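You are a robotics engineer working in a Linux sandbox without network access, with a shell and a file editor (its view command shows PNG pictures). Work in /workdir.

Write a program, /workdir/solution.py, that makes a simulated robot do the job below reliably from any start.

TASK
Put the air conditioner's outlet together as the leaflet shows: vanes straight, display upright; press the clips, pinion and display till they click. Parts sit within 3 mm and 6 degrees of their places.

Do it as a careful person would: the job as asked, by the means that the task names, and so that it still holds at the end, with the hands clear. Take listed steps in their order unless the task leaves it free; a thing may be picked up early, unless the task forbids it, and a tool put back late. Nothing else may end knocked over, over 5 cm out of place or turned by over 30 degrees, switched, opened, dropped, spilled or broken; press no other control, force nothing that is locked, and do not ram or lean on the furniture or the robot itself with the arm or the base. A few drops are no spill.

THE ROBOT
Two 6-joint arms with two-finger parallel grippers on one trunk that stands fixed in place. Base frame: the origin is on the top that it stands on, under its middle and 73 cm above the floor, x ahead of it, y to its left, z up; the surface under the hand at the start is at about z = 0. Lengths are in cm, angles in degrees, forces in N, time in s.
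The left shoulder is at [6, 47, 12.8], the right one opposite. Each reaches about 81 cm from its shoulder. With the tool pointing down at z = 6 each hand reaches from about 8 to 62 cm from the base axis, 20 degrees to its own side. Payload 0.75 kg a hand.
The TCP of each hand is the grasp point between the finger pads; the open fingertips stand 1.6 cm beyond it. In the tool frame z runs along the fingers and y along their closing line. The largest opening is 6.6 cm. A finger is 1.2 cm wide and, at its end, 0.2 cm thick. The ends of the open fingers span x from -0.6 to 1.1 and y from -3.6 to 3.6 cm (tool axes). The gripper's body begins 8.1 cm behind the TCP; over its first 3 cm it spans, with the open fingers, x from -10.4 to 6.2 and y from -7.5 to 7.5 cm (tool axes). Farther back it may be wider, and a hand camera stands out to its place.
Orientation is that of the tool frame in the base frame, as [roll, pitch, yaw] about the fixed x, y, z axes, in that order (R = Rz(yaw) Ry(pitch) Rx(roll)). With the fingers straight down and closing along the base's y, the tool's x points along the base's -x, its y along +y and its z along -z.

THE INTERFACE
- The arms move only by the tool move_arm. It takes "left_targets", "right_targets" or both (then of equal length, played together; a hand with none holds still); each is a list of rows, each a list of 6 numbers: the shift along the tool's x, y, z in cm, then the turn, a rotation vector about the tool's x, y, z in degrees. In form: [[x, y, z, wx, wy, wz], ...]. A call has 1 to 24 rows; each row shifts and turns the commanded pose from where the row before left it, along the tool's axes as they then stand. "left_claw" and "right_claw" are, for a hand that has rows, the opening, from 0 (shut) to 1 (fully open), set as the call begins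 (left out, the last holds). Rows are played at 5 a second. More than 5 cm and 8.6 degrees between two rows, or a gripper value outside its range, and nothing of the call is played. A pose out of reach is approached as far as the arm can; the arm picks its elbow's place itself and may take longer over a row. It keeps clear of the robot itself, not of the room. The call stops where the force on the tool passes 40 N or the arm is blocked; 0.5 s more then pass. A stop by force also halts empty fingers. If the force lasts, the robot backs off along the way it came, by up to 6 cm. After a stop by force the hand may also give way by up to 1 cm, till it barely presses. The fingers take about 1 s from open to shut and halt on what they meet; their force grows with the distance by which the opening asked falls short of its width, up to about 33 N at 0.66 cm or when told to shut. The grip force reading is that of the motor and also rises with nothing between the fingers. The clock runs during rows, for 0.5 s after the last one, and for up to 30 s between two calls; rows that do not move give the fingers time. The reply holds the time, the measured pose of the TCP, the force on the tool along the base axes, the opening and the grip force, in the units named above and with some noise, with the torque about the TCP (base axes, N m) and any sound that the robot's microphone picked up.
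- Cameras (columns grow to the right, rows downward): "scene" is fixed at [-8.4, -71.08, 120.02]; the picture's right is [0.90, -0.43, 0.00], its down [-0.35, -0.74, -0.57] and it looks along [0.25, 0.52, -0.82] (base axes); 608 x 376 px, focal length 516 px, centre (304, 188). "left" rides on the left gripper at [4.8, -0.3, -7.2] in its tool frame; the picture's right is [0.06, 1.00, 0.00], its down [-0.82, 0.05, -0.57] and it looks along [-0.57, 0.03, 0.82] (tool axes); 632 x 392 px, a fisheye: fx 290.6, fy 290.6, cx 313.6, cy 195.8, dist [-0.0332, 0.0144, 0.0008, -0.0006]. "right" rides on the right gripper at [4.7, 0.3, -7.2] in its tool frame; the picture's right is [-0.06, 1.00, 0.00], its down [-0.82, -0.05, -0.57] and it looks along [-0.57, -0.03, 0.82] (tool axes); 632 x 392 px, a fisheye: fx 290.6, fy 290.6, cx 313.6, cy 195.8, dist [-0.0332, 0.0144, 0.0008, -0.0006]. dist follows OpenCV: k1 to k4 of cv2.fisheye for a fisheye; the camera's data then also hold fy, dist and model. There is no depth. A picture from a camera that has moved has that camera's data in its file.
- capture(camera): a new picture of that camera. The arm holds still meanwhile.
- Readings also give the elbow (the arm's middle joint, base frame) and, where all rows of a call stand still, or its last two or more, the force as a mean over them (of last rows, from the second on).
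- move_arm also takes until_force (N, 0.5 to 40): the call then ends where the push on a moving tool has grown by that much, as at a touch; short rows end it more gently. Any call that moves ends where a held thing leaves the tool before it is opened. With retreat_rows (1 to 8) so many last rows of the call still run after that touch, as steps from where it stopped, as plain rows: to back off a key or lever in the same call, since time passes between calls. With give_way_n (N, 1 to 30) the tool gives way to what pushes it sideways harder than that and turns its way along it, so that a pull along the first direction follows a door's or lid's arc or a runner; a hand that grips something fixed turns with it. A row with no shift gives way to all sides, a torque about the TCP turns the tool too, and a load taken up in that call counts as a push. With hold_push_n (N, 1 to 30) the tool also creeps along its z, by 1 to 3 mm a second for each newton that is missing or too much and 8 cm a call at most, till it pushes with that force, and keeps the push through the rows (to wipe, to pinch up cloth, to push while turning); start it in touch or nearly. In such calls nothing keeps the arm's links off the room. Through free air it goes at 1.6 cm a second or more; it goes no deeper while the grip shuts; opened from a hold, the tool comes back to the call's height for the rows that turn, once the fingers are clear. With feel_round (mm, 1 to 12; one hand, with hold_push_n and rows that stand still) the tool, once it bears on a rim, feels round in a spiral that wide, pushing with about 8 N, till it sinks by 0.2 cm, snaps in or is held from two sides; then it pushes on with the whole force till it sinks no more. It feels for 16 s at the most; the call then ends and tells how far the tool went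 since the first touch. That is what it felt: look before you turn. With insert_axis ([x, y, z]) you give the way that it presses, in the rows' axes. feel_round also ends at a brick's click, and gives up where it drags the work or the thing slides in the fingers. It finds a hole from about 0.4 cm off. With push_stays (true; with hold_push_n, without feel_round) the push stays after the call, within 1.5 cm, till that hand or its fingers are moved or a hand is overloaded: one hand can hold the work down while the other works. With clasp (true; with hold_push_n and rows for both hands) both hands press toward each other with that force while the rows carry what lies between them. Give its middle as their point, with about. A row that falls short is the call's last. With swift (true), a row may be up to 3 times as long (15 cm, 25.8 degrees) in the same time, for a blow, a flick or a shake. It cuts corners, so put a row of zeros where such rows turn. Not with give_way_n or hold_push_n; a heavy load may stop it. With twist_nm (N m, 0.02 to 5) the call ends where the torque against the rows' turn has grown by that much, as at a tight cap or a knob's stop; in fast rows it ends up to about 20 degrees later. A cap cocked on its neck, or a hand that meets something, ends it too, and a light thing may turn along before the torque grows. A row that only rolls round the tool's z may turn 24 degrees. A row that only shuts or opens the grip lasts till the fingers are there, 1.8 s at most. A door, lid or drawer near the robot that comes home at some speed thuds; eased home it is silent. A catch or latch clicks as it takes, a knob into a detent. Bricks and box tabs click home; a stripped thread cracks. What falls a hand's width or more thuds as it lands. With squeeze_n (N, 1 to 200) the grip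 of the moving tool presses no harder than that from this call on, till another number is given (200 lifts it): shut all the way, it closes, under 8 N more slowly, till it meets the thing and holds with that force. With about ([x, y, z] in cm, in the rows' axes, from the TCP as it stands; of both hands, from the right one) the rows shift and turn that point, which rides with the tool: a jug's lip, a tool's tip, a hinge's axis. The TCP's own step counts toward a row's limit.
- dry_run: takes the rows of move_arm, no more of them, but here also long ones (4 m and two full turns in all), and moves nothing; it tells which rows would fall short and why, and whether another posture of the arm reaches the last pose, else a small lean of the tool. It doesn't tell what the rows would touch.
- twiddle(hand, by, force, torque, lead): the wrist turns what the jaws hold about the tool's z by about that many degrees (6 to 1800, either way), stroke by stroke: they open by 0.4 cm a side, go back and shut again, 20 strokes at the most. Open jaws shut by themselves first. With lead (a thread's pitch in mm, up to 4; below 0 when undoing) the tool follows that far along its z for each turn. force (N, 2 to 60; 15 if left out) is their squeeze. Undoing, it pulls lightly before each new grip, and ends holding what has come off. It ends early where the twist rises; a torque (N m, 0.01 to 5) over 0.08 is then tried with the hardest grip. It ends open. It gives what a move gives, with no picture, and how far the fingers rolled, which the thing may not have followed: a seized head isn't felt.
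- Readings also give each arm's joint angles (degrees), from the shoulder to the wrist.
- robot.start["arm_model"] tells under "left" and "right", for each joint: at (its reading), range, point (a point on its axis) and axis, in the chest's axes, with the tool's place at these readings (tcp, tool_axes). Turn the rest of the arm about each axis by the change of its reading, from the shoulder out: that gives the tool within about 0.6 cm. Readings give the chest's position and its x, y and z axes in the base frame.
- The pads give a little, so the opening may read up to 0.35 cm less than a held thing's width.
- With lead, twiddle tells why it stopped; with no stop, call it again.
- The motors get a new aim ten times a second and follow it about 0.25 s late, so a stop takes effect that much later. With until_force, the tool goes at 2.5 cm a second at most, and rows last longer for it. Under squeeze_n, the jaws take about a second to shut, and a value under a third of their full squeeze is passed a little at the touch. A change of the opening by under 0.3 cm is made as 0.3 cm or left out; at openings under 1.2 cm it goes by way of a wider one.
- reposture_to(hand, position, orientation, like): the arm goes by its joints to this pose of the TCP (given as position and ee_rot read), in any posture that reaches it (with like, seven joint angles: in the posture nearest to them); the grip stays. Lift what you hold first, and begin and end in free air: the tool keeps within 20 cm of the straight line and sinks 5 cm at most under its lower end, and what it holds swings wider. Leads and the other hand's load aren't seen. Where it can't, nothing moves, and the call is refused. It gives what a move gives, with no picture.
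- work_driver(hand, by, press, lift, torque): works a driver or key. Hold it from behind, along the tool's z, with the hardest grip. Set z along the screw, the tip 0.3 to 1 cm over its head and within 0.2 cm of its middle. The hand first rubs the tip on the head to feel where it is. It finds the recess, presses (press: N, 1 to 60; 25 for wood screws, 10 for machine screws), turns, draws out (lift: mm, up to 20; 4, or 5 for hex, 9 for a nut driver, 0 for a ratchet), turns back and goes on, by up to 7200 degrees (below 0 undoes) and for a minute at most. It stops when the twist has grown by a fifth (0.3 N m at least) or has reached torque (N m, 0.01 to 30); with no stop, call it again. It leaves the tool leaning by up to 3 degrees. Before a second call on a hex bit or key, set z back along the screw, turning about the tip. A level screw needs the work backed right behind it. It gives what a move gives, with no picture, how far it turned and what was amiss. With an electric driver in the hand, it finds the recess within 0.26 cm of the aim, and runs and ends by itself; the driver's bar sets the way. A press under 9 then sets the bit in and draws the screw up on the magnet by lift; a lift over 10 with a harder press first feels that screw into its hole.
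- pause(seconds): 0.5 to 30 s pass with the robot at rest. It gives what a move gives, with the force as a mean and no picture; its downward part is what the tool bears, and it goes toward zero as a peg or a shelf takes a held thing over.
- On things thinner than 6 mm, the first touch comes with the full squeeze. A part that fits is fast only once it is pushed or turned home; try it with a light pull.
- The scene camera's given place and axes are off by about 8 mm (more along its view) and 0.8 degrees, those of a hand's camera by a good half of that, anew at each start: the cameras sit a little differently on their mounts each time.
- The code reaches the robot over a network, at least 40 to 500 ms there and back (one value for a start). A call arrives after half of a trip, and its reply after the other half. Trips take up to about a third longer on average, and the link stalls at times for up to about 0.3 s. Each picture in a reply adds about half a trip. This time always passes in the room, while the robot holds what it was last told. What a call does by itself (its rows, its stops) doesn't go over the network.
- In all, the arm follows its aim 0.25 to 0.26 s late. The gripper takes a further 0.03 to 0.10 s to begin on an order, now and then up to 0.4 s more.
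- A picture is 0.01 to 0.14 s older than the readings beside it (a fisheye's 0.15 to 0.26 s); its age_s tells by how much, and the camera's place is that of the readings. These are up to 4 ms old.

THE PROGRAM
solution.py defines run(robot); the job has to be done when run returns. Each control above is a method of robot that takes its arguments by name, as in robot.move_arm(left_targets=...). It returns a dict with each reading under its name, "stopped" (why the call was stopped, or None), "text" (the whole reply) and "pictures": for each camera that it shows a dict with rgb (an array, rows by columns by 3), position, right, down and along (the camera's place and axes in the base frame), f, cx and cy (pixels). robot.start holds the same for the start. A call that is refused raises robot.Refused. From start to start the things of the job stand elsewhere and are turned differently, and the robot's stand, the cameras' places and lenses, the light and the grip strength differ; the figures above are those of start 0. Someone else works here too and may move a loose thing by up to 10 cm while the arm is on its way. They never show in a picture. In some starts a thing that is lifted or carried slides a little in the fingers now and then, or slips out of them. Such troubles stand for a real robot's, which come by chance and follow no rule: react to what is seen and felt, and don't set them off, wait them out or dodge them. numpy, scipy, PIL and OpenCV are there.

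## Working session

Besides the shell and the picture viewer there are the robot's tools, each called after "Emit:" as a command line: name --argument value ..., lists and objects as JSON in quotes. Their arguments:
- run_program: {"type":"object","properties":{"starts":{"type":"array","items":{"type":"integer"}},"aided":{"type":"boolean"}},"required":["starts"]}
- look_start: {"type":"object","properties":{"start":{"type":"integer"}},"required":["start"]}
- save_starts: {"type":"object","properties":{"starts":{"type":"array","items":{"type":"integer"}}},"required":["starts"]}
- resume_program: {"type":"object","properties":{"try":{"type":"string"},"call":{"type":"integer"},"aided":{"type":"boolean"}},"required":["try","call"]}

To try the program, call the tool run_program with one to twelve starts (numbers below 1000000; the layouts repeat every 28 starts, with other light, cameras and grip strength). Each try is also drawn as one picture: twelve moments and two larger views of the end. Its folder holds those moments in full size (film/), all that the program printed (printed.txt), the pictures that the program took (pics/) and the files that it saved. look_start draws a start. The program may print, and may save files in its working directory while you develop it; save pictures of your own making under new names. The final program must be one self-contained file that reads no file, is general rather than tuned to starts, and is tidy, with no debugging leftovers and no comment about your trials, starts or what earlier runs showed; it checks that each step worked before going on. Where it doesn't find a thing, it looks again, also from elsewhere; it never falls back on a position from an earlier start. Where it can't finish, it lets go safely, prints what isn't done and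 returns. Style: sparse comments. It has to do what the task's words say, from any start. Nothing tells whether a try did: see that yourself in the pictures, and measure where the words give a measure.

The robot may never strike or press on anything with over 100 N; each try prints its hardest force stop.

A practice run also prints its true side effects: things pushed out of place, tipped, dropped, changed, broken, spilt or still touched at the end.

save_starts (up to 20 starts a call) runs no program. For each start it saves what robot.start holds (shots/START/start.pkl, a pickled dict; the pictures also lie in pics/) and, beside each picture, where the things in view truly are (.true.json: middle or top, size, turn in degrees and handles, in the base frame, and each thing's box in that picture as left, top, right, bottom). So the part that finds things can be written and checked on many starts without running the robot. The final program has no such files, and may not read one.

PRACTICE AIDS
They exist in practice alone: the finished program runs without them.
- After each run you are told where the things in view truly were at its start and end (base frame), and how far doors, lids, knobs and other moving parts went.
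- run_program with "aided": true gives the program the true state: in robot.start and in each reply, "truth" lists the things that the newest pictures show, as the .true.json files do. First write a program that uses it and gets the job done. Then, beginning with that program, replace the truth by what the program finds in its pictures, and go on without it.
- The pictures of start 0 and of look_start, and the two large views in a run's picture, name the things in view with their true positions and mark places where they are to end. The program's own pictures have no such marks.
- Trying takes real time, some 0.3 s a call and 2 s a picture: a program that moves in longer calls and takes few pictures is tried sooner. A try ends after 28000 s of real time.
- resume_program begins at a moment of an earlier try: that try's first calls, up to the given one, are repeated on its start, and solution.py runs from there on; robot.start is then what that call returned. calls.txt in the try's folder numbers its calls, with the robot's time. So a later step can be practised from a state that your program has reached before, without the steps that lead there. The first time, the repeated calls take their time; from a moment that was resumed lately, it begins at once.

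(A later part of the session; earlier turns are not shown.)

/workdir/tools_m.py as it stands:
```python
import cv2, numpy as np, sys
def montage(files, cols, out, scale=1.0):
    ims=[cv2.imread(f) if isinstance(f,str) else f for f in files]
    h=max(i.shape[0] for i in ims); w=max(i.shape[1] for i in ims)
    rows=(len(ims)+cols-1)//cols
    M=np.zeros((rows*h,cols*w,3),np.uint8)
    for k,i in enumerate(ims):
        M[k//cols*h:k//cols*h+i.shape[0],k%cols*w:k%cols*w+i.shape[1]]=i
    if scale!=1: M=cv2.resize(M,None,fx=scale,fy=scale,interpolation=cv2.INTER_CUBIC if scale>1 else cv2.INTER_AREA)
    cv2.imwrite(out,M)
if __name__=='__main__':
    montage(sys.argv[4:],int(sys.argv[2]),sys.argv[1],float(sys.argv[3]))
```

```bash
cd /workdir && cat src/g_scout.py src/h_plan.py
```

```text
# ---------------------------------------------------------------- knowing where things are

class Scout(Bench):
    def finder(self, arm, view, but=None):
        return Finder(view, np.median(arm.tints, 0), self.housing, self.things(but)[1:])

    def nearer(self, point):
        return min(self.arms, key=lambda arm: norm(point[:2] - arm.shoulder[:2]))

    def tour(self, origin, swerve=0):
        """Looks over the table, outward from `origin`; yields each arm and view."""
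        x, y = GRID[..., 0], GRID[..., 1]
        unseen = (x > -2) & (y < 44)
        while True:
            clear = np.min([b.distance(GRID.reshape(-1, 3) + .1 * Z) for b in (*self.fixtures[:3], self.leaflet)], 0)
            unseen &= clear.reshape(x.shape) > .5
            gain = cv2.blur(unseen.astype(np.float32), (45, 45)) * unseen
            if gain.max() < .06:
                return
            point = GRID.reshape(-1, 3)[(gain / (25 + norm(GRID - origin, axis=-1)) ** 2).argmax()]
            unseen &= norm(GRID - point, axis=-1) > 5
            arm = self.nearer(point)
            try:
                self.overlook(arm, point, 28, arm.bearing(point) + swerve, 5)
            except Trouble:
                continue
            view = self.look(arm)
            rays = GRID.reshape(-1, 3) - view.eye
            plain = (cast(view.eye, unit(rays), view.covers + self.fixtures[:3])[1] < 0) & (norm(rays, axis=1) < 38)
            plain = plain.reshape(x.shape) & view.inside(view.project(GRID), 6)
            unseen &= cv2.erode(plain.astype(np.uint8), np.ones((7, 7), np.uint8)) == 0
            yield arm, view

    def survey(self):
        """Finds the leaflet, the rests, the tray and every part."""
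        def finders():
            return (self.finder(arm, view) for arm, view in views)

        views = list(self.tour(np.array([25, -70, 0])))
        flap, = (p for p in self.parts if p.kind is FLAPS)
        self.leaflet.pose = move(100, 0, 0)
        self.assign(flap, [s for f in finders() for s in f.search(FLAP, FLAPS.usual, FLAPS.prop, most=2)])
        paper = overhead(finders(), (170, 162, 150), 0)
        paper = np.where(GRID[..., 0] > self.housing.middle[0] + 8, np.minimum(3 * paper + 1.5, 1), 0)
        if flap.pose is not None:
            paper[flap.distance(GRID.reshape(-1, 3) + flap.middle * Z).reshape(paper.shape) < 1] = -1
            self.fixtures.append(Body(FLAP_REST, move(*flap.pose[:2, 3], 0) @ turn(Z, heading(flap.pose[:3, 0]))))
        self.leaflet.pose = rectangle(paper, (12, 20.7), range(-20, 21)) @ move(-12.2, 0, 0)
        wood = overhead(finders(), WOOD, .8)
        rest = max((s for f in finders() for s in f.search(BAR_REST, VANES.usual, most=2)), default=None)
        if rest and rest.merit > .5:
            self.fixtures.append(Body(BAR_REST, rest.pose))
        self.find_tray(rectangle(wood, (8.15, 8.58), range(-90, 90, 3)))
        sightings = {kind: [] for kind in (DISPLAYS, MOTORS, PINIONS, CLIPS, BARS)}
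        for finder in finders():
            for kind, found in sightings.items():
                found += finder.search(kind.shape, kind.usual, kind.prop)
        for kind, part in product(sightings, self.parts):
            if part.kind is kind:
                self.assign(part, sightings[kind])

    def find_tray(self, guess):
        vanes = [p for p in self.parts if p.kind is VANES]
        arm = self.nearer(guess[:3, 3])
        for swerve in (0, 50, -50):
            self.overlook(arm, guess[:3, 3], 30, arm.bearing(guess[:3, 3]) + swerve)
            finder = self.finder(arm, self.look(arm))
            middle = rectangle(overhead([finder], WOOD, .8), (8.15, 8.58), range(-90, 90, 3))
            best = max(finder.check(FULL_TRAY, T @ turn(Z, a) @ move(-TRAY.centre[0], 0, 0), shift=.5)
                       for a in (0, 90, 180, 270) for T in (guess, middle))
            if best.merit > .45:
                self.tray = Body(TRAY, best.pose)
                self.fixtures.append(self.tray)
                for part, peg in zip(vanes, TRAY_PEGS):
                    part.pose = best.pose @ peg
                return
            guess = middle
        raise Trouble('the tray of vanes was not found')

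    def stock(self):
        pegs = np.array([(self.tray.pose @ peg)[:3, 3] for peg in TRAY_PEGS])
        return [p for p in self.things() if p.shape is VANE and norm(pegs - p.pose[:3, 3], axis=1).min() < 1]

    def follow_tray(self, view):
        group = [self.tray, *self.stock()]
        others = [b for b in self.things() if b not in group]
        D, support, _ = fit(view, group, self.tray.middle, spread(np.eye(4), [.5, .5, .15], [.7, .7, 2.5]), others, tries=2)
        if support > .55:
            for body in group:
                body.pose = D @ body.pose

    def assign(self, part, sightings):
        """Takes the best of the sightings for the part. Doubtful ones are looked at from close by."""
        tried = []
        for sighting in sorted(sightings, reverse=True):
            others = [p.middle for p in self.parts if p.kind is part.kind and p.pose is not None]
            if sighting.merit < .3 or len(tried) > 3:
                break
            if any(norm((sighting.middle - p)[:2]) < .4 * part.shape.radius + .6 for p in others + tried):
                continue
            part.pose = sighting.pose
            if sighting.merit > (.9 if part.kind.prop or part.fallen else .68) or self.inspect(part, least=.5):
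                return True
            tried.append(sighting.middle)
            part.pose = None
        return False

    def inspect(self, part, swerve=0, least=.4):
        """Looks at a part from close by; says whether it is there."""
        arm = self.nearer(part.middle)
        try:
            self.overlook(arm, part.middle, 16 + .6 * part.shape.radius, arm.bearing(part.middle) + swerve)
        except Trouble:
            return False
        return self.track(arm, self.look(arm), part, .5, least)

    def track(self, arm, view, part, shift=.3, least=.4):
        """Finds the part again in a view, at or near where it was."""
        if part in self.stock():
            self.follow_tray(view)
        finder = self.finder(arm, view, part)
        prop = max(part.kind.prop, 5 * part.fallen)
        best = finder.check(part.shape, part.pose, prop, shift, part.handled)
        if best.merit < .55:
            stances = part.shape.stances if part.handled else part.kind.usual
            found = finder.search(part.shape, stances, prop, part.middle, 13 + part.shape.radius)
            if part.handled and best.merit < .45:
                found.append(finder.check(part.shape, part.pose, 15, .8, True))
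            best = max([best, *(s for s in found if s.merit > max(.5, best.merit + .08))])
        if best.merit > least:
            part.pose = best.pose
        return best.merit > least

    def seek(self, part):
        """Searches the table for a part that is not where it should be."""
        origin = self.housing.middle if part.lost_at is None else part.lost_at
        for swerve in (0, 70):
            for arm, view in self.tour(origin, swerve):
                finder = self.finder(arm, view)
                sightings = finder.search(part.shape, part.kind.usual, part.kind.prop)
                if self.assign(part, sightings + finder.search(part.shape, part.shape.stances, 8)):
                    return
        raise Trouble('a %s was not found' % part.kind.name)


# ---------------------------------------------------------------- planning the way from the table to the seat

class Relief:
    """The heights of some bodies over the table, each grown by a margin."""

    CELL, CORNER, SIZE = .2, np.array([-20, -75]), np.array([500, 750])

    def __init__(self, bodies, margin):
        self.heights = np.full(self.SIZE, margin, np.float32)
        for body in bodies:
            for solid in body.shape.solids:
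                corners = apply(body.pose, solid.corners)
                (i0, j0), (i1, j1) = self.cells(corners.min(0) - margin), self.cells(corners.max(0) + margin) + 1
                x, y = ((np.arange(a, b) + .5) * self.CELL + c for a, b, c in zip((i0, j0), (i1, j1), self.CORNER))
                n = solid.normals @ body.pose[:3, :3].T
                offsets = solid.offsets + n @ body.pose[:3, 3] + margin
                up = np.where(abs(n[:, 2]) < 1e-4, 1e-4, n[:, 2])
                z = (offsets - n[:, 0] * x[:, None, None] - n[:, 1] * y[:, None]) / up
                top, patch = z[..., up > 0].min(-1), self.heights[i0:i1, j0:j1]
                patch[:] = np.where(top > z[..., up < 0].max(-1), np.maximum(patch, top), patch)

    def cells(self, points):
        return np.clip(((points[..., :2] - self.CORNER) / self.CELL).astype(int), 0, self.SIZE - 1)

    def under(self, points):
        cells = self.cells(points)
        return self.heights[cells[..., 0], cells[..., 1]]

    def cleared(self, points):
        return (points[..., 2] > self.under(points)).all(-1)

    def bare_spot(self, near, pull):
        """A roomy place on the table, drawn toward a point."""
        bare = (self.under(GRID) < 1.5) & (abs(GRID - (27, 0, 0)) < (23, 40, 1)).all(-1)
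        room = np.minimum(cv2.distanceTransform(bare.astype(np.uint8), cv2.DIST_L2, 5) / 2, 6)
        return GRID.reshape(-1, 3)[(room - pull * norm(GRID - near, axis=-1)).argmax()]


FINGER_PROBES = Shape(fingers_shape(.02).solids, .45).points
PALM_PROBES = Shape(PALM.solids, 1.2).points
Place = namedtuple('Place', 'pose guided cost')
Step = namedtuple('Step', 'arm grasp width place end final')


class Planner(Scout):
    def seat_pose(self, seat):
        return self.housing.pose @ move(seat.at)

    def efforts(self, kind, pose, reliefs, spare, chosen=True):
        """What it costs each arm to hold a part at `pose` with each grasp, the fingers `spare` wider."""
        grasps, (tight, loose, wide) = kind.grasps, reliefs
        T = pose @ grasps.poses
        lean, askew = np.degrees(np.arccos(np.clip(-T[:, 2, 2], -1, 1))), np.degrees(np.arcsin(np.minimum(abs(T[:, 2, 1]), 1)))
        efforts, openings = np.full((2, len(T)), np.inf), np.minimum(grasps.widths + spare, Arm.OPEN)
        i = np.flatnonzero(np.isfinite(grasps.costs) & (lean < 68) & (askew < 28) & chosen)
        if len(i):
            efforts[:, i] = [arm.strain(T[i], openings[i]) for arm in self.arms]
            efforts[:, i] += grasps.costs[i] + (lean[i] / 30) ** 2 + askew[i] / 10
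            i = i[np.isfinite(efforts[:, i]).any(0)]
            turns, places = T[i, :3, :3].transpose(0, 2, 1), T[i, None, :3, 3]
            fingers = (FINGER_PROBES + openings[i, None, None] / 2 * np.sign(FINGER_PROBES) * Y) @ turns + places
            palm = PALM_PROBES @ turns + places
            free = tight.cleared(fingers) & wide.cleared(palm)
            efforts[:, i] += np.where(free, 2.0 * ~loose.cleared(fingers + .4 * Z) + 1.0 * ~wide.cleared(palm - .7 * Z), np.inf)
        for arm, failed, blame in self.mishaps:
            alike = (norm(T[:, :3, 3] - failed[:3, 3], axis=1) < 2.5) & ((T[:, :3, :3] * failed[:3, :3]).sum((1, 2)) > 2.9)
            efforts[self.arms.index(arm)] += blame * alike
        return efforts

    def places(self, part, relief):
        """Where the part can be put down on its way."""
        found = []
        if part.kind is VANES:
            pegs = [self.tray.pose @ peg for peg in TRAY_PEGS] + [self.seat_pose(seat) for seat in VANE_SEATS]
            others = [p.pose[:3, 3] for p in self.things(part) if p.shape is VANE]
            found = [Place(T, True, 0) for T in pegs if all(norm(T[:3, 3] - p) > 2 for p in others)]
        spots = {tuple(relief.bare_spot((x, y, 0), pull))
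                 for x, y, pull in ((12, 0, .6), (40, 0, .6), (13, -9, .4), (13, 9, .4), (30, -28, .3), (16, 24, .3))}
        stances, odds = part.shape.stances
        for stance, odd in zip(stances, odds):
            upright = stance[2, 2] > .95
            if upright or odd > .6 * odds.max() or stance[2, :3] @ part.pose[2, :3] > .95:
                for spot, yaw in product(spots, range(0, 360, 20)):
                    pose = move(spot) @ turn(Z, yaw) @ stance
                    if (relief.under(apply(pose, part.shape.points[::7])) < 1.5).all():
                        found.append(Place(pose, False, 8 * (part.kind is VANES and upright)))
        return found

    def plan(self, part, seat, aside=False):
        """The first step of the cheapest way to bring a part to its seat; with `aside`, one that leads elsewhere."""
        kind, grasps, others = part.kind, part.kind.grasps, self.things(part)
        reliefs = [Relief(others, margin) for margin in (.12, .5, 1.0)]
        lean = np.degrees(np.arccos(np.clip(-grasps.poses[:, 2, 2], -1, 1)))
        places = [Place(self.seat_pose(seat) @ twin, True, 0) for twin in kind.twins]
        seats = len(places)
        puts = [self.efforts(kind, p.pose, reliefs, .5, grasps.fitting) + lean / 6 for p in places]
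        first = self.efforts(kind, part.pose, reliefs, 1.0)
        for a, arm in enumerate(self.arms):
            if arm.held is part:
                unlike = (np.linalg.norm((arm.grip @ grasps.poses - np.eye(4)) * (3, 3, 3, 1), axis=(1, 2)))
                first[:] = np.inf
                first[a, np.where(np.isfinite(grasps.costs), unlike, np.inf).argmin()] = 0
        takes, slips = [], {}
        if aside or (first + np.min(puts, 0)).min() > 8:
            places += [p for p in self.places(part, reliefs[2]) if not p.guided or
                       min(norm(p.pose[:3, 3] - T[:3, 3]) for T in (part.pose, places[0].pose)) > 1.5]
        for n, place in list(enumerate(places))[seats:]:
            takes.append(self.efforts(kind, place.pose, reliefs, 1.0))
            tips = np.arange(-kind.slop // 5, kind.slop // 5 + 1)
            put = np.array([np.roll(takes[-1].reshape(-1, len(PITCHES)), -k, 1).reshape(2, -1) + .3 * k * k for k in tips])
            slips[n] = tips[put.argmin(0)]
            puts.append(put.min(0) + place.cost + place.guided * np.where(grasps.fitting, lean / 6, 6))
        puts, left = np.array(puts), np.r_[np.zeros(seats), np.full(len(takes), np.inf)]
        for _ in range(4 if takes else 0):
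            left[seats:] = 7 + (np.array(takes) + (puts + left[:, None, None]).min(0)).min((1, 2))
        left[:seats] += 1e3 * aside
        total = first + puts + left[:, None, None]
        n, a, g = np.unravel_index(total.argmin(), total.shape)
        if total[n, a, g] > 500:
            raise Trouble('there is no way to bring the %s to its place' % kind.name)
        tipped = g if n < seats else g - g % len(PITCHES) + (g + slips[n][a, g]) % len(PITCHES)
        end = places[n].pose @ grasps.poses[tipped] @ inv(grasps.poses[g])
        return Step(self.arms[a], grasps.poses[g], grasps.widths[g], places[n], end, n < seats)
```

```bash
cd /workdir && cat src/i_hands.py src/j_job.py
```

```text
# ---------------------------------------------------------------- picking up and putting down

class Handler(Planner):
    def hover(self, arm, T, part):
        """The pose over T from which the open fingers clear everything."""
        for rise in np.arange(2, 9, .5):
            above = move(rise * Z) @ T
            above = move(max(1.5 - arm.leeway(above, arm.OPEN), 0) * arm.outward(T)) @ above
            if self.room(arm, above, arm.OPEN) > .9 and lowest(hand(above, arm.OPEN)) > part.middle[2] + 1.5:
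                break
        return above

    def confirm(self, arm, part):
        """Looks for the part under the hand. Says whether it lies as was thought."""
        before = part.pose
        if not self.track(arm, self.look(arm), part, least=.25 if part.faint else .4):
            part.faint = self.inspect(part, 40) or self.inspect(part, -40)
            if not part.faint:
                part.lose(part.middle)
            return False
        part.pose = min((part.pose @ twin for twin in part.kind.twins), key=lambda T: norm(gap(before, T)[3:]))
        moved = gap(before, part.pose, apply(before, part.shape.centre))
        return norm(moved[:3]) < .8 and norm(moved[3:5]) < 6 and (abs(moved[5]) < 8 or part.kind is PINIONS)

    def pick(self, part, step):
        """Takes hold of a part and lifts it. Returns False if it turned out to lie otherwise than was thought."""
        arm = step.arm
        self.travel(arm, self.hover(arm, part.pose @ step.grasp, part))
        if arm.width < arm.OPEN - .3:
            arm.set_fingers(arm.OPEN)
        if not self.confirm(arm, part):
            return False
        goal, others = part.pose @ step.grasp, self.things(part)
        openings = [min(step.width + spare, arm.OPEN) for spare in (1.8, 1.4, 1.0, .8)]
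        roomy = [w for w in openings if clearance(hand(goal, w), others) > .35 and arm.leeway(goal, w) > 1]
        arm.set_fingers(max(roomy, default=openings[-1]))
        self.check_descent(arm, goal)
        top = apply(part.pose, part.shape.corners)[:, 2].max()
        clear = move(max(top + .4 - lowest(hand(goal, arm.width)[:1]), .8) * Z) @ goal
        arm.play(arm.line(move(.7 * Z) @ clear, .7))
        arm.steer(clear, step=.35)
        if arm.steer(goal, step=.3, push=4) > .3:
            arm.rise(3)
            raise Trouble('the fingers could not get round the ' + part.kind.name, 1.5)
        arm.relax()
        arm.set_fingers(0)
        part.seat, part.handled, part.faint = None, True, False
        if arm.empty or abs(arm.width + .1 - step.width) > .15 + .2 * step.width:
            arm.set_fingers(max(openings[-2], arm.width + .6))
            arm.rise(3)
            raise Trouble('the fingers missed the ' + part.kind.name, 1.5)
        arm.held, arm.grip, arm.support = part, inv(arm.pose) @ part.pose, None
        arm.grip = move(-apply(arm.grip @ step.grasp, PAD)[1] * Y) @ arm.grip
        lifted = move(2.4 * Z) @ arm.pose
        if part.pose[2, 3] > .5 and part.kind is VANES:
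            arm.rise(.3)
            arm.steer(lifted, step=.4)
        else:
            arm.rise(2.4)
        return True

    def match_grip(self, arm):
        """Looks how the part sits in the fingers. Returns how far it had turned, and how well the picture shows it."""
        view, things = self.look(arm), self.things()
        view.covers = hand(arm.pose, arm.width)[:1]
        if arm.empty:
            raise Trouble('the %s has slipped out' % arm.held.kind.name, 0)

        def match(shift, tilt, tries):
            cov = spread(arm.pose, shift, tilt)
            D = fit(view, self.load(arm), apply(arm.pose, PAD), cov, things, tries, (6, 4, 2.5))[0]
            return D, Outline(view, self.load(arm, D @ arm.pose), things).support(things)

        D, support = match([.02, .015, .04], [.4, 1, .4], 0) if arm.support else match([.12, .05, .1], [1.5, 3, 1.5], 2)
        usual = arm.support or .75
        for limit, shift, tilt in ((.87, .3, 8), (.6, .7, 25)):
            if support < limit * usual:
                loose, better = match([shift, .08, shift], [3, tilt, 3], 6)
                if better > max(support + .15, .7 * usual):
                    D, support = loose, better
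        arm.grip, arm.support = inv(arm.pose) @ D @ arm.pose @ arm.grip, arm.support or support
        return norm(rotvec(D)), support

    def feel_grip(self, arm):
        turned, support = self.match_grip(arm)
        if turned > 9 or support < .33:
            raise Trouble('the %s has slid in the fingers' % arm.held.kind.name, .5)

    def take_stock(self, arm):
        """After a mishap: finds out, over bare table, whether and how the part is still held."""
        part = arm.held
        with suppress(Trouble):
            if not arm.empty:
                self.stand_by(arm)
                arm.support = None
                if self.match_grip(arm)[1] < .45:
                    return self.shed(arm)
        part.pose = arm.pose @ arm.grip
        if arm.empty:
            arm.held = None
            part.lose(arm.pose[:3, 3])

    def let_go(self, arm):
        part = arm.held
        arm.relax()
        part.pose, arm.held = arm.pose @ arm.grip, None
        arm.set_fingers(min(arm.width + 1.1, arm.OPEN))
        top = apply(part.pose, part.shape.corners)[:, 2].max()
        arm.rise(max(top + 2 - lowest(hand(arm.pose, arm.width)[:1]), 2))
        arm.set_fingers(arm.OPEN)

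    def stand_by(self, arm):
        relief = Relief(self.things(), 1.0)
        for near in (arm.pose[:3, 3], self.rest(arm)[:3, 3] * (1, .6, 0)):
            spot = relief.bare_spot(near, .2)
            with suppress(Trouble):
                return self.travel(arm, move(spot + 7.5 * Z) @ facing(arm.bearing(spot)))

    def shed(self, arm):
        """Lowers what is held till it bears on something, however it sits in the fingers."""
        part = arm.held
        arm.steer(move((1.2 - arm.pose[2, 3]) * Z) @ arm.pose, step=.3, push=3)
        self.let_go(arm)
        part.lose(arm.pose[:3, 3])

    def set_down(self, step):
        arm, part = step.arm, step.arm.held
        self.travel(arm, move(2.5 * Z) @ step.end @ inv(arm.grip))
        self.check_descent(arm, step.end @ inv(arm.grip))
        self.feel_grip(arm)
        goal = move(-lowest([Body(part.shape, step.end)]) * Z) @ step.end @ inv(arm.grip)
        arm.play(arm.line(move(1.2 * Z) @ goal, .5))
        arm.steer(move(.5 * Z) @ goal, step=.35)
        arm.steer(move(-.4 * Z) @ goal, push=2.5)
        self.let_go(arm)
        part.pose = step.place.pose

    def insert(self, step):
        """Lowers the held part onto what guides it. Where it bears on a rim, it is tried a little to the side."""
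        arm, part, kind = step.arm, step.arm.held, step.arm.held.kind
        heard, aside = arm.clicks, 0

        def over(height):
            return move(aside + height * Z) @ step.end @ inv(arm.grip)

        def height():
            return -gap(arm.pose, over(0), apply(arm.pose, foot))[2]

        self.travel(arm, over(kind.entry + 2.6))
        self.check_descent(arm, over(0))
        self.feel_grip(arm)
        arm.play(arm.line(over(kind.entry + 1.4), .5))
        part.offered = step.final
        for attempt in range(8):
            foot, aside = arm.grip[:3, 3], apply(turn(Z, 137.5 * attempt), X) * .075 * attempt ** .5
            arm.steer(over(kind.entry + .8), foot, .3)
            self.feel_grip(arm)
            arm.steer(over(kind.entry + .15), foot, .15)
            arm.steer(over(kind.entry - .45), foot, .15, push=5)
            if height() < kind.entry - .17:
                arm.steer(over(-.15), foot, .25, .3, push=4)
                if kind.clicks and step.final:
                    part.clicked = arm.clicks > heard or arm.press(26, over(-.35))
                elif height() > .2:
                    arm.steer(over(-.15), foot, .15, .3, push=9)
                if part.clicked or height() < .25 + .15 * kind.clicks:
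                    self.let_go(arm)
                    part.pose = step.end if part.clicked else part.pose
                    return
            arm.rise(kind.entry + 1.6 - height())
        raise Trouble('the %s would not go in' % kind.name)

    def tap_home(self, arm, part, grasp):
        """Presses on top of a part with the fingertips, till it clicks."""
        top = apply(part.pose, part.shape.hi * Z)
        goal = facing(heading(-(part.pose @ grasp)[:3, 0]))
        goal = move(top - apply(goal, PAD)) @ goal
        self.travel(arm, move(2 * Z) @ goal)
        arm.set_fingers(.3 * part.shape.radius)
        self.look(arm)
        heard = arm.clicks
        arm.play(arm.line(move(1.2 * Z) @ goal, .5))
        arm.steer(move(.4 * Z) @ goal, step=.3)
        arm.steer(move(-.4 * Z) @ goal, push=4)
        part.clicked = arm.clicks > heard or arm.press(36, move(-.7 * Z) @ goal)
        arm.rise(2.5)
        arm.set_fingers(arm.OPEN)


# ---------------------------------------------------------------- the job

class Fitter(Handler):
    def error(self, part, seat):
        """The motion from a seat to where the part is."""
        ends = [self.seat_pose(seat) @ twin for twin in part.kind.twins]
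        v = min((gap(end, part.pose, apply(end, part.shape.centre)) for end in ends), key=lambda v: norm(v[3:]))
        return v * (1, 1, 1, 1, 1, part.kind is not PINIONS)

    def in_place(self, part, seat):
        if part.pose is None:
            return False
        v = self.error(part, seat)
        return norm(v[:2]) < .22 and abs(v[2]) < .35 and norm(v[3:5]) < 4.5 and abs(v[5]) < 4

    def occupant(self, seat):
        return next((p for p in self.parts if p.seat is seat), None)

    def choose(self, seat):
        free = [p for p in self.parts if p.kind is seat.kind and p.seat is None]
        place = self.seat_pose(seat)[:3, 3]
        return min(free, key=lambda p: 1e3 if p.pose is None else norm(p.middle - place) - 20 * p.middle[2] * (p.kind is BARS))

    def advance(self, part, seat, aside=False):
        """Takes the part one step toward its seat. Returns the step if it was carried out."""
        if part.pose is None:
            self.seek(part)
        step = self.plan(part, seat, aside)
        arm, stage = step.arm, part.pose
        try:
            if not arm.held:
                if not self.pick(part, step):
                    return None
                self.feel_grip(arm)
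            stage = step.end
            (self.insert if step.place.guided else self.set_down)(step)
            if not part.clicked:
                self.confirm(arm, part)
            if step.final and part.kind.clicks and not part.clicked and self.in_place(part, seat):
                self.tap_home(arm, part, step.grasp)
            return step
        except Trouble as trouble:
            print(trouble)
            self.mishaps.append((arm, stage @ step.grasp, trouble.blame))
            if arm.held:
                self.take_stock(arm)

    def mount(self, seat):
        part = self.choose(seat)
        for _ in range(14):
            step = self.advance(part, seat)
            if step and step.final:
                if part.clicked if part.kind.clicks else self.in_place(part, seat):
                    part.seat = seat
                    return
                self.mishaps.append((step.arm, step.end @ step.grasp, 1))
            if part.kind is BARS and part.offered and part.pose is not None:
                self.set_aside(part)
                self.secure([s for s in VANE_SEATS if s.at[1] * seat.at[1] > 0])
            part.offered = False
        raise Trouble('the %s could not be put in' % seat.name)

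    def set_aside(self, part):
        seat = next(seat for seat in SEATS if seat.kind is part.kind)
        if not any(self.advance(part, seat, True) for _ in range(8)):
            raise Trouble('a %s could not be moved out of the way' % part.kind.name)

    def review(self, seats):
        """Looks at mounted parts again. Those that are off lose their seats."""
        middle = np.mean([self.seat_pose(seat)[:3, 3] for seat in seats], 0)
        arm = self.nearer(middle)
        self.overlook(arm, middle, 21)
        view = self.look(arm)
        for part in filter(None, map(self.occupant, seats)):
            if not (part.clicked or self.track(arm, view, part, least=.3) and self.in_place(part, part.seat)):
                if not any(self.inspect(part, swerve, .3) and self.in_place(part, part.seat) for swerve in (30, -30)):
                    part.seat = None

    def secure(self, seats):
        """Mounts what is missing of these seats, till a last look finds all in place."""
        for _ in range(4):
            for seat in seats:
                if not self.occupant(seat):
                    self.mount(seat)
            self.review(seats)
            if all(map(self.occupant, seats)):
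                return
        raise Trouble('some parts would not stay in place')

    def prepare(self):
        for arm in self.arms:
            self.calibrate(arm)
        self.settle_frame()
        self.survey()
        for part in self.things():
            if part in self.parts and (abs(apply(inv(self.housing.pose), part.middle)[:2]) < (7, 21)).all():
                self.set_aside(part)

    def assemble(self):
        for group in (SEATS[:4], SEATS[7:3:-1], SEATS[8:9], SEATS[9:10], SEATS[10:11]):
            self.secure(group)
        for seat in SEATS[11:]:
            self.mount(seat)
        for group in (SEATS[8:9], SEATS[9:10]):
            self.secure(group)

    def withdraw(self):
        for arm in self.arms:
            if arm.held:
                self.stand_by(arm)
                self.shed(arm)
            with suppress(Trouble):
                self.park(arm)


def run(robot):
    fitter = Fitter(robot)
    try:
        fitter.prepare()
        fitter.assemble()
    except (Trouble, robot.Refused) as trouble:
        print('Stopped:', trouble)
    fitter.withdraw()
    missing = [seat.name for seat in SEATS if not fitter.occupant(seat)]
    print('Not done: ' + ', '.join(missing) if missing else 'The outlet is put together.')
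```

```bash
cd /workdir && cat debug.py dev.py ed.py build.py
```

```text
import pickle,time,traceback,os,sys,builtins
np.set_printoptions(suppress=True,precision=2,linewidth=200)
NAMES={id(globals()[n]):n for n in 'HOUSING VANE BAR FLAP CLIP MOTOR PINION DISPLAY FULL_TRAY BAR_REST TRAY'.split()}
DBG=dict(n=-1,calls=0,views=[],bench=None,log=open('log.txt','w'),t=0,steps=[])
def log(*a): DBG['log'].write(' '.join(str(x) for x in a)+'\n'); DBG['log'].flush()
def print(*a): log('##',*a); builtins.print(*a)
def lean_of(T): return round(float(np.degrees(np.arctan2(-T[2, 0], -T[2, 2])))), round(float(np.degrees(np.arcsin(np.clip(abs(T[2, 1]), 0, 1)))))
def _cap(self,f=Arm.capture):
    v=f(self); DBG['n']+=1; DBG['calls']+=1; v.number=DBG['n']; v.side=self.side; v.width=self.width; v.fits=[]
    DBG['views'].append(dict(n=v.number,call=DBG['calls'],side=v.side,width=v.width,view=v,fits=v.fits,tag='',pic=dict(rgb=cv2.imencode('.jpg',v.rgb,[1,97,cv2.IMWRITE_JPEG_SAMPLING_FACTOR,cv2.IMWRITE_JPEG_SAMPLING_FACTOR_444])[1],f=v.focal[0],fy=v.focal[1],cx=v.centre[0],cy=v.centre[1],dist=v.dist,model='fisheye')))
    for l in DBG['views'][:-1]: _close(l)
    return v
def _close(l):
    if 'view' in l:
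        v=l.pop('view'); l['pose']=v.pose; l['tool']=v.pose@inv(getattr(DBG['bench'],v.side).mount); b=DBG['bench']
        l['parts']=[p.pose for p in b.parts]
Arm.capture=_cap
def _init(self,robot,f=Bench.__init__): DBG['bench']=self; f(self,robot)
Bench.__init__=_init
def fit(view,bodies,about,cov,*a,f=fit,**k):
    r=f(view,bodies,about,cov,*a,**k); n=NAMES.get(id(bodies[0].shape),'F')
    view.fits.append((n,inv(view.pose)@r[0]@bodies[0].pose,r[1])); return r
def _look(self,arm,f=Bench.look):
    before=arm.predict(arm.q); v=f(self,arm)
    if v.fits:
        n,T,s=v.fits[0]; p=apply(arm.pose,PAD)
        log('[%d %s c%d H %.2f d%s]'%(v.number,arm.side[0],DBG['calls'],s,10*gap(before,arm.pose,p)[:3]))
    else: log('[%d %s c%d]'%(v.number,arm.side[0],DBG['calls']))
    return v
Bench.look=_look
def _read(self,reply,f=Arm.read):
    f(self,reply); DBG['calls']+=1; DBG['t']=reply.get('clock',0)
    DBG.setdefault('reads',[]).append((self.side,self.q,getattr(self,'aim',self.q),self.force,self.moment,self.pose,DBG['calls']))
    t=reply.get('text','') if reply is not self.robot.start else ''
    extra=[l for l in t.split('\n') if l and ('short' in l or not l.startswith(('left','right','chest','clock')))]
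    if reply.get('stopped') or (extra and (extra!=DBG.get('extra') or 'heard' in t)): log('   REPLY',self.side,reply.get('stopped'),extra)
    DBG['extra']=extra
Arm.read=_read
def _check(self,shape,pose,*a,f=Finder.check,**k):
    s=f(self,shape,pose,*a,**k)
    if DBG.get('checks'): log('     check',NAMES.get(id(shape)),'%.2f sup %.2f shown %.2f'%(s.merit,self.view.fits[-1][2],s.shown),gap(pose,s.pose,s.middle),s.middle)
    return s
Finder.check=_check
def _track(self,arm,view,part,*a,f=Scout.track,**k):
    DBG['checks']=True; r=f(self,arm,view,part,*a,**k); DBG['checks']=False; return r
Scout.track=_track
def _grip(self,arm,f=Handler.match_grip):
    g=arm.grip; n=len(DBG['views'])
    r=(0,0)
    try: r=f(self,arm); return r
    finally: log('     grip %.2f of'%r[1],' '.join('%.2f'%x[2] for x in DBG['views'][n]['fits'] if x[0]!='HOUSING'),gap(g,arm.grip,PAD),'w %.2f'%arm.width)
Handler.match_grip=_grip
def _shift(self,v,about,free=False,f=Arm.shift):
    p=apply(inv(self.pose),about); r=f(self,v,about,free); v=np.array(v,float); T=DBG.get('goal'); m=None
    if T is not None:
        m=gap(T,self.pose,apply(T,p)); R=turn(Z,self.bearing(about))[:3,:3]; m[:3]=m[:3]@R*10; v[:3]=v[:3]@R*10
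        DBG['steps'].append((DBG.get('steer'),self.side,v,m,self.force,self.push))
        log('        cmd %5.1f %5.1f %5.1f | off %5.1f %5.1f %5.1f  %5.1f %5.1f %5.1f | F %5.1f %5.1f %5.1f b %.1f push %.1f'%(*v[:3],*m,*(self.force@R),self.burden,self.push))
    return r
Arm.shift=_shift
def _steer(self,T,point=PAD,step=.2,gain=.7,push=None,f=Arm.steer):
    DBG['goal']=T; DBG['steer']=DBG.get('steer',0)+1; m=gap(T,self.pose,apply(T,point)); m[:3]=m[:3]@turn(Z,self.bearing(T[:3,3]))[:3,:3]*10
    log('      steer step',step,'push',push,'from',m.round(1)); return f(self,T,point,step,gain,push)
Arm.steer=_steer
def _ft(self,view,f=Scout.follow_tray):
    T=self.tray.pose; f(self,view); log('     tray %.2f'%view.fits[-1][2],gap(T,self.tray.pose,self.tray.middle))
Scout.follow_tray=_ft
def _plan(self,part,seat,aside=False,f=Planner.plan):
    s=f(self,part,seat,aside)
    log('PLAN %s t%.0f c%d %s from %s lean %s w %.2f -> %s lean %s slop %.0f up %.0f %s'%(seat.name,DBG['t'],DBG['calls'],s.arm.side,part.middle.round(1),lean_of(part.pose@s.grasp),s.width,s.end[:3,3].round(1),lean_of(s.end@s.grasp),norm(gap(s.end,s.place.pose)[3:]),angle(s.place.pose[:3,2],Z),'SEAT' if s.final else 'peg' if s.place.guided else ''))
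    return s
Planner.plan=_plan
def _err(self,part,seat,f=Fitter.error):
    r=f(self,part,seat); log('ERROR',seat.name,r); return r
Fitter.error=_err
def _fing(self,opening,*a,f=Arm.set_fingers,**k):
    z=self.pose; f(self,opening,*a,**k); log('     fingers %.2f -> %.2f f %.0f moved'%(opening,self.width,self.reply[self.side+'_gripper_force']),(10*gap(z,self.pose)[:3]).round(1))
Arm.set_fingers=_fing
for _c,_n in ((Handler,'let_go'),(Handler,'insert'),(Handler,'set_down'),(Arm,'press'),(Handler,'tap_home'),(Handler,'shed'),(Handler,'take_stock'),(Fitter,'review'),(Scout,'seek'),(Scout,'inspect'),(Arm,'rise')):
    def _w(self,*a,f=getattr(_c,_n),n=_n,**k): log('   >',n); return f(self,*a,**k)
    setattr(_c,_n,_w)
def dump():
    b=DBG['bench']
    for l in DBG['views']: _close(l)
    pickle.dump(dict(H=b.housing.pose,views=DBG['views'],steps=DBG['steps'],reads=DBG['reads'],tints={a.side:np.median(a.tints,0) for a in b.arms if a.tints},parts=[(p.kind.name,p.pose) for p in b.parts],fixtures=[(NAMES.get(id(f.shape)),f.pose) for f in b.fixtures],leaflet=b.leaflet.pose),open('log.pkl','wb'))
    import resource; print('MB %d cpu %.0f calls %d pics %d clock %.0f'%(resource.getrusage(0).ru_maxrss/1024,time.process_time(),DBG['calls'],len(DBG['views']),DBG['t']))
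def run(robot,f=run):
    try: f(robot)
    except Exception: log(traceback.format_exc()); print(traceback.format_exc()[-250:])
    finally: dump()

def _allowed(self,arm,path,f=Bench.allowed):
    r=f(self,arm,path)
    if not r: log('     not allowed',arm.side,arm.predict(path[-1])[:3,3].round(1))
    return r
Bench.allowed=_allowed
import glob,pickle,sys,json,os,time
sys.path.insert(0,"/workdir")
for _f in sorted(glob.glob('/workdir/src/[a-y]_*.py')): exec(compile(open(_f).read(),_f,'exec'))
from tools_m import montage
np.set_printoptions(suppress=True,precision=2,linewidth=170)
def draw(view,bodies,others=(),box_=None,s=2,g=.7,label='',col=True):
    im=(255*(view.rgb[:,:,::-1]/255.)**g).astype(np.uint8)
    x0,y0,x1,y1=box_ or (0,0,im.shape[1],im.shape[0])
    im=cv2.copyMakeBorder(im,200,200,200,200,0)[y0+200:y1+200,x0+200:x1+200]
    im=cv2.resize(im,None,fx=s,fy=s,interpolation=cv2.INTER_CUBIC)
    if bodies:
        o=Outline(view,bodies,others,limit=9999)
        if len(o):
            off,q=o.candidates(2); ok=((q>.25)&(abs(off)<1.2)).any(1)
            for p,k in zip(o.pixels,ok):
                u=((p-(x0,y0)+.5)*s-.5).round().astype(int)
                if 0<=u[0]<im.shape[1]-1 and 0<=u[1]<im.shape[0]-1: im[u[1]:u[1]+1+(s>2.5),u[0]:u[0]+1+(s>2.5)]=(0,255,0) if k else (0,0,255)
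    cv2.putText(im,str(label),(4,16),0,.55,(0,255,255),2)
    return im
def around(view,P,r):
    u=view.project(P).round().astype(int); u=np.clip(u,0,view.size); return (u[0]-r,u[1]-r,u[0]+r,u[1]+r)
def reading(r,h):
    T=move(r[h+'_position']); T[:3,:3]=Rotation.from_euler('xyz',r[h+'_ee_rot'],degrees=True).as_matrix(); return T
def bundle(make,par,free,items,rounds=(4,3,2.5,2.5),sig=.15,verbose=True,spacing=.12):
    """items: dicts view, poses (list), others, cov (prior on each item's common motion), about. Refines par & poses."""
    par=dict(par); p0=np.array([par[k] for k in free]); n=len(free)
    for it in items: it.setdefault('v',np.zeros(6))
    for span in rounds:
        S=Shape(make(par),spacing); dP=[]
        for k in free:
            q=dict(par); q[k]+=1e-3; dP.append((Shape(make(q),spacing,S.counts).points-S.points)/1e-3)
        dP=np.array(dP); data=[]
        for it in items:
            bs=[Body(S,T) for T in it['poses']]; o=Outline(it['view'],bs,it.get('others',()))
            if len(o)<20: data.append(None); continue
            J=o.sensitivity(it['about']); Rs=np.array([T[:3,:3] for T in it['poses']])[o.owner]
            Jp=np.einsum('ni,nij,knj->nk',J[:,:3],Rs,dP[:,o.index]); data.append((o,o.candidates(span),J,Jp))
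        x=np.zeros(n+6*len(items)); cur=np.array([par[k] for k in free])
        for sg in np.linspace(span*.6,span*.3,5):
            H=np.zeros((len(x),len(x))); b=np.zeros(len(x)); H[:n,:n]=np.eye(n)/sig**2; b[:n]=-(cur+x[:n]-p0)/sig**2
            for i,(it,d) in enumerate(zip(items,data)):
                sl=np.r_[n+6*i:n+6*i+6]; pr=np.linalg.inv(it['cov']); H[np.ix_(sl,sl)]+=pr; b[sl]-=pr@(it['v']+x[sl])
                if d is None: continue
                o,f,J,Jp=d; idx=np.r_[:n,sl]; A=np.hstack([Jp,J]); m,w=o.match(f,A@x[idx],sg); w=w*.4
                H[np.ix_(idx,idx)]+=(A.T*w)@A; b[idx]+=A.T@(w*m)
            x+=np.linalg.solve(H,b)
        for k,d in zip(free,x): par[k]+=d
        for i,it in enumerate(items):
            v=x[n+6*i:n+6*i+6]; D=nudge(v,it['about']); it['poses']=[D@T for T in it['poses']]; it['v']=it['v']+v
    sd=np.sqrt(np.diag(np.linalg.inv(H)))[:n]
    S=Shape(make(par),spacing)
    if verbose:
        print(' '.join('%s=%.3f(%d)'%(k,par[k],1000*e) for k,e in zip(free,sd)))
        print('support',np.array([Outline(it['view'],[Body(S,T) for T in it['poses']],it.get('others',())).support() for it in items]))
    return par,S
def bundle2(make,par,free,groups,rounds=(4,3,2.5,2.5),sig=.15,spacing=.12):
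    """groups: dict(views=[(view,arg)], pose, cov, about); make(par,arg) -> solids."""
    par=dict(par); p0=np.array([par[k] for k in free]); n=len(free)
    for g in groups: g.setdefault('v',np.zeros(6))
    for span in rounds:
        cache={}; data=[]
        for i,g in enumerate(groups):
            for v,arg in g['views']:
                if arg not in cache:
                    S=Shape(make(par,arg),spacing); cache[arg]=S,np.array([(Shape(make({**par,k:par[k]+1e-3},arg),spacing,S.counts).points-S.points)/1e-3 for k in free])
                S,dP=cache[arg]; o=Outline(v,[Body(S,g['pose'])],g.get('others',()))
                if 'keep' in g:
                    k=g['keep'](S.points[o.index])
                    for a in ('points','normals','pixels','contrast','strength','owner','index','weight'): setattr(o,a,getattr(o,a)[k])
                if len(o)<20: continue
                J=o.sensitivity(g['about']); data.append((i,o,o.candidates(span),np.hstack([np.einsum('ni,ij,knj->nk',J[:,:3],g['pose'][:3,:3],dP[:,o.index]),J])))
        x=np.zeros(n+6*len(groups)); cur=np.array([par[k] for k in free])
        for sg in np.linspace(span*.6,span*.3,5):
            H=np.zeros((len(x),len(x))); b=np.zeros(len(x)); H[:n,:n]=np.eye(n)/sig**2; b[:n]=-(cur+x[:n]-p0)/sig**2
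            for i,g in enumerate(groups):
                sl=np.r_[n+6*i:n+6*i+6]; pr=np.linalg.inv(g['cov']); H[np.ix_(sl,sl)]+=pr; b[sl]-=pr@(g['v']+x[sl])
            for i,o,f,A in data:
                idx=np.r_[:n,n+6*i:n+6*i+6]; m,w=o.match(f,A@x[idx],sg); w=w*.4
                H[np.ix_(idx,idx)]+=(A.T*w)@A; b[idx]+=A.T@(w*m)
            x+=np.linalg.solve(H,b)
        for k,d in zip(free,x): par[k]+=d
        for i,g in enumerate(groups):
            v=x[n+6*i:n+6*i+6]; g['pose']=nudge(v,g['about'])@g['pose']; g['v']=g['v']+v
    sd=np.sqrt(np.diag(np.linalg.inv(H)))[:n]
    print(' '.join('%s=%.3f(%d)'%(k,par[k],1000*e) for k,e in zip(free,sd)))
    print('support',np.array([o.support() for i,o,f,A in data]))
    return par
def load_views(run):
    d=pickle.load(open(f'/workdir/runs/{run}/log.pkl','rb')); out=[]
    for l in d['views']:
        if run<'017' and 0: l['pose']=move(0,0,.3)@l['pose']; l['tool']=move(0,0,.3)@l['tool']
        v=View(dict(l['pic'],rgb=cv2.imdecode(l['pic']['rgb'],1)),l['pose']); v.covers=hand(l['tool'],l['width'])[:1]; v.side=l['side']; v.tool=l['tool']; v.tag=l['tag']; out.append(v)
    return d['H'],out
def truth(start):
    out={}
    for c in ('scene','left','right'):
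        for t in json.load(open(f'/workdir/shots/{start%28}/pics/000_{c}.true.json'))['things']: out[t['name'],tuple(t['centre'])]=t
    return list(out.values())
def tri(*obs):
    A=np.zeros((3,3)); b=np.zeros(3)
    for v,p in obs:
        d=v.rays(np.array(p,float)); M=np.eye(3)-np.outer(d,d); A+=M; b+=M@v.eye
    return np.linalg.solve(A,b)
def scene(start):
    return View(pickle.load(open(f'/workdir/shots/{start}/start.pkl','rb'))['pictures']['scene'])
def plot(series,w=460,h=300,title=''):
    im=np.full((h,w,3),255,np.uint8); al=np.concatenate([np.ravel(s) for s in series]); lo,hi=al.min(),al.max()+1e-9
    step=10**np.floor(np.log10(hi-lo)-.3)
    for t in np.arange(np.ceil(lo/step),hi/step)*step:
        y=int(h-10-(t-lo)/(hi-lo)*(h-30)); cv2.line(im,(0,y),(w,y),(225,225,225)); cv2.putText(im,'%g'%round(t,4),(0,y),0,.35,(90,90,90))
    for s,c in zip(series,[(0,0,0),(0,0,220),(220,0,0),(0,150,0),(200,0,200),(0,150,200)]):
        p=np.c_[np.linspace(35,w-5,len(s)),h-10-(np.array(s)-lo)/(hi-lo)*(h-30)].astype(int); cv2.polylines(im,[p],False,c,1,cv2.LINE_AA)
        for u in p: cv2.circle(im,tuple(u),2,c,-1)
    cv2.putText(im,title,(60,14),0,.5,(0,0,0)); return im
SH=dict(HOUSING=HOUSING,VANE=VANE,BAR=BAR,FLAP=FLAP,CLIP=CLIP,MOTOR=MOTOR,PINION=PINION,DISPLAY=DISPLAY,FULL_TRAY=FULL_TRAY,BAR_REST=BAR_REST,TRAY=TRAY)
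def getview(d,n):
    l=d['views'][n]; v=View(dict(l['pic'],rgb=cv2.imdecode(l['pic']['rgb'],1)),l['pose']); v.covers=hand(l['tool'],l['width'])[:1]; v.side=l['side']; v.tool=l['tool']; v.fits=l['fits']; return v
def loadrun(run): return pickle.load(open(f'/workdir/runs/{run}/log.pkl','rb'))
def show(run,ns,r=90,s=2.5,cols=4,k=None,full=False,out='tmp/m.png'):
    d=loadrun(run); ims=[]
    for n in ns:
        v=getview(d,n); fs=[f for f in v.fits if f[0] not in('HOUSING','F','TRAY')]
        f=(fs[k] if k is not None else max(fs,key=lambda f:f[2])) if fs else None
        b=[Body(SH[f[0]],v.pose@f[1])] if f else []
        ims.append(draw(v,b,v.covers,None if full or not b else around(v,b[0].middle,r),s=s,label='%d %s'%(n,'%s %.2f'%(f[0],f[2]) if f else '')))
    montage(ims,cols,out)
class Fake:
    def __init__(s,st): s.start=pickle.load(open(f'/workdir/shots/{st%28}/start.pkl','rb'))
    def dry_run(s,**k): return dict(text='')
def bench(run,n=None):
    """The state of a run at its picture n (or at its end)."""
    d=loadrun(run); b=Fitter(Fake(int(run.split('start')[1]))); b.housing=Body(HOUSING,d['H']); b.leaflet.pose=d['leaflet']
    for p,T in zip(b.parts,[T for _,T in d['parts']] if n is None else d['views'][n]['parts']): p.pose=T
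    b.fixtures+=[Body(SH.get(k,FLAP_REST),T) for k,T in d['fixtures'][3:]]; b.tray=next((f for f in b.fixtures if f.shape is TRAY),None)
    for a in b.arms:
        a.tints=[d['tints'][a.side]]
        l=[l for l in d['views'][:None if n is None else n+1] if l['side']==a.side][-1]; a.q=a.solve(l['tool']); a.pose=a.predict(a.q); a.width=l['width']; a.mount=inv(l['tool'])@l['pose']
    return b,d
def sub(f,a,b):
    f='/workdir/'+(f if '.' in f else __import__('glob').glob('src/'+f+'_*.py',root_dir='/workdir')[0]); s=open(f).read(); assert s.count(a)==1,(f,s.count(a),a); open(f,'w').write(s.replace(a,b))
def between(f,a,b,new):
    f='/workdir/'+(f if '.' in f else __import__('glob').glob('src/'+f+'_*.py',root_dir='/workdir')[0]); s=open(f).read(); assert s.count(a)==1,(f,s.count(a),a); i=s.index(a); j=s.index(b,i+1) if b else len(s); open(f,'w').write(s[:i]+new+s[j:])
import glob,sys
src=''.join(open(f).read() for f in sorted(glob.glob('/workdir/src/[a-y]_*.py')))
for extra in sys.argv[1:]: src+='\n\n'+open(extra).read()
open('/workdir/solution.py','w').write(src)
```

```bash
cd /workdir && cp -r src src_v4 && ls runs | tail -30 && ls runs/026_start60 2>/dev/null | head; grep -n "flap" runs/026*60*/log.txt | head -30
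```

```text
020_start0
020_start21
021_start0
021_start21
021_start9
022_start28
022_start29
022_start35
022_start38
022_start39
022_start41
022_start44
022_start55
023_start28
023_start29
023_start35
023_start38
024_start0
024_start7
025_start7
026_start28
026_start35
026_start39
026_start41
026_start44
026_start55
026_start58
026_start59
026_start60
026_start61
calls.txt
film
film.png
log.pkl
log.txt
pics
printed.txt
solution.py
880:PLAN flap t1389 c882 left from [35.3  3.   1.9] lean (1, 2) w 4.49 -> [19.2  2.7  3. ] lean (0, 0) slop 0 up 0 SEAT
1156:## the flap would not go in
1160:PLAN flap t1699 c1118 left from [9.6 5.8 6.6] lean (2, 0) w 4.49 -> [19.2  2.7  3. ] lean (20, 0) slop 0 up 0 SEAT
1424:## the flap would not go in
1428:PLAN flap t1988 c1345 left from [9.6 5.7 7. ] lean (-2, 0) w 4.49 -> [19.2  2.7  3. ] lean (25, 0) slop 0 up 0 SEAT
1703:## the flap would not go in
1707:## Stopped: there is no way to bring the flap to its place
1728:## Not done: flap, left clip, right clip, motor, pinion, display
```

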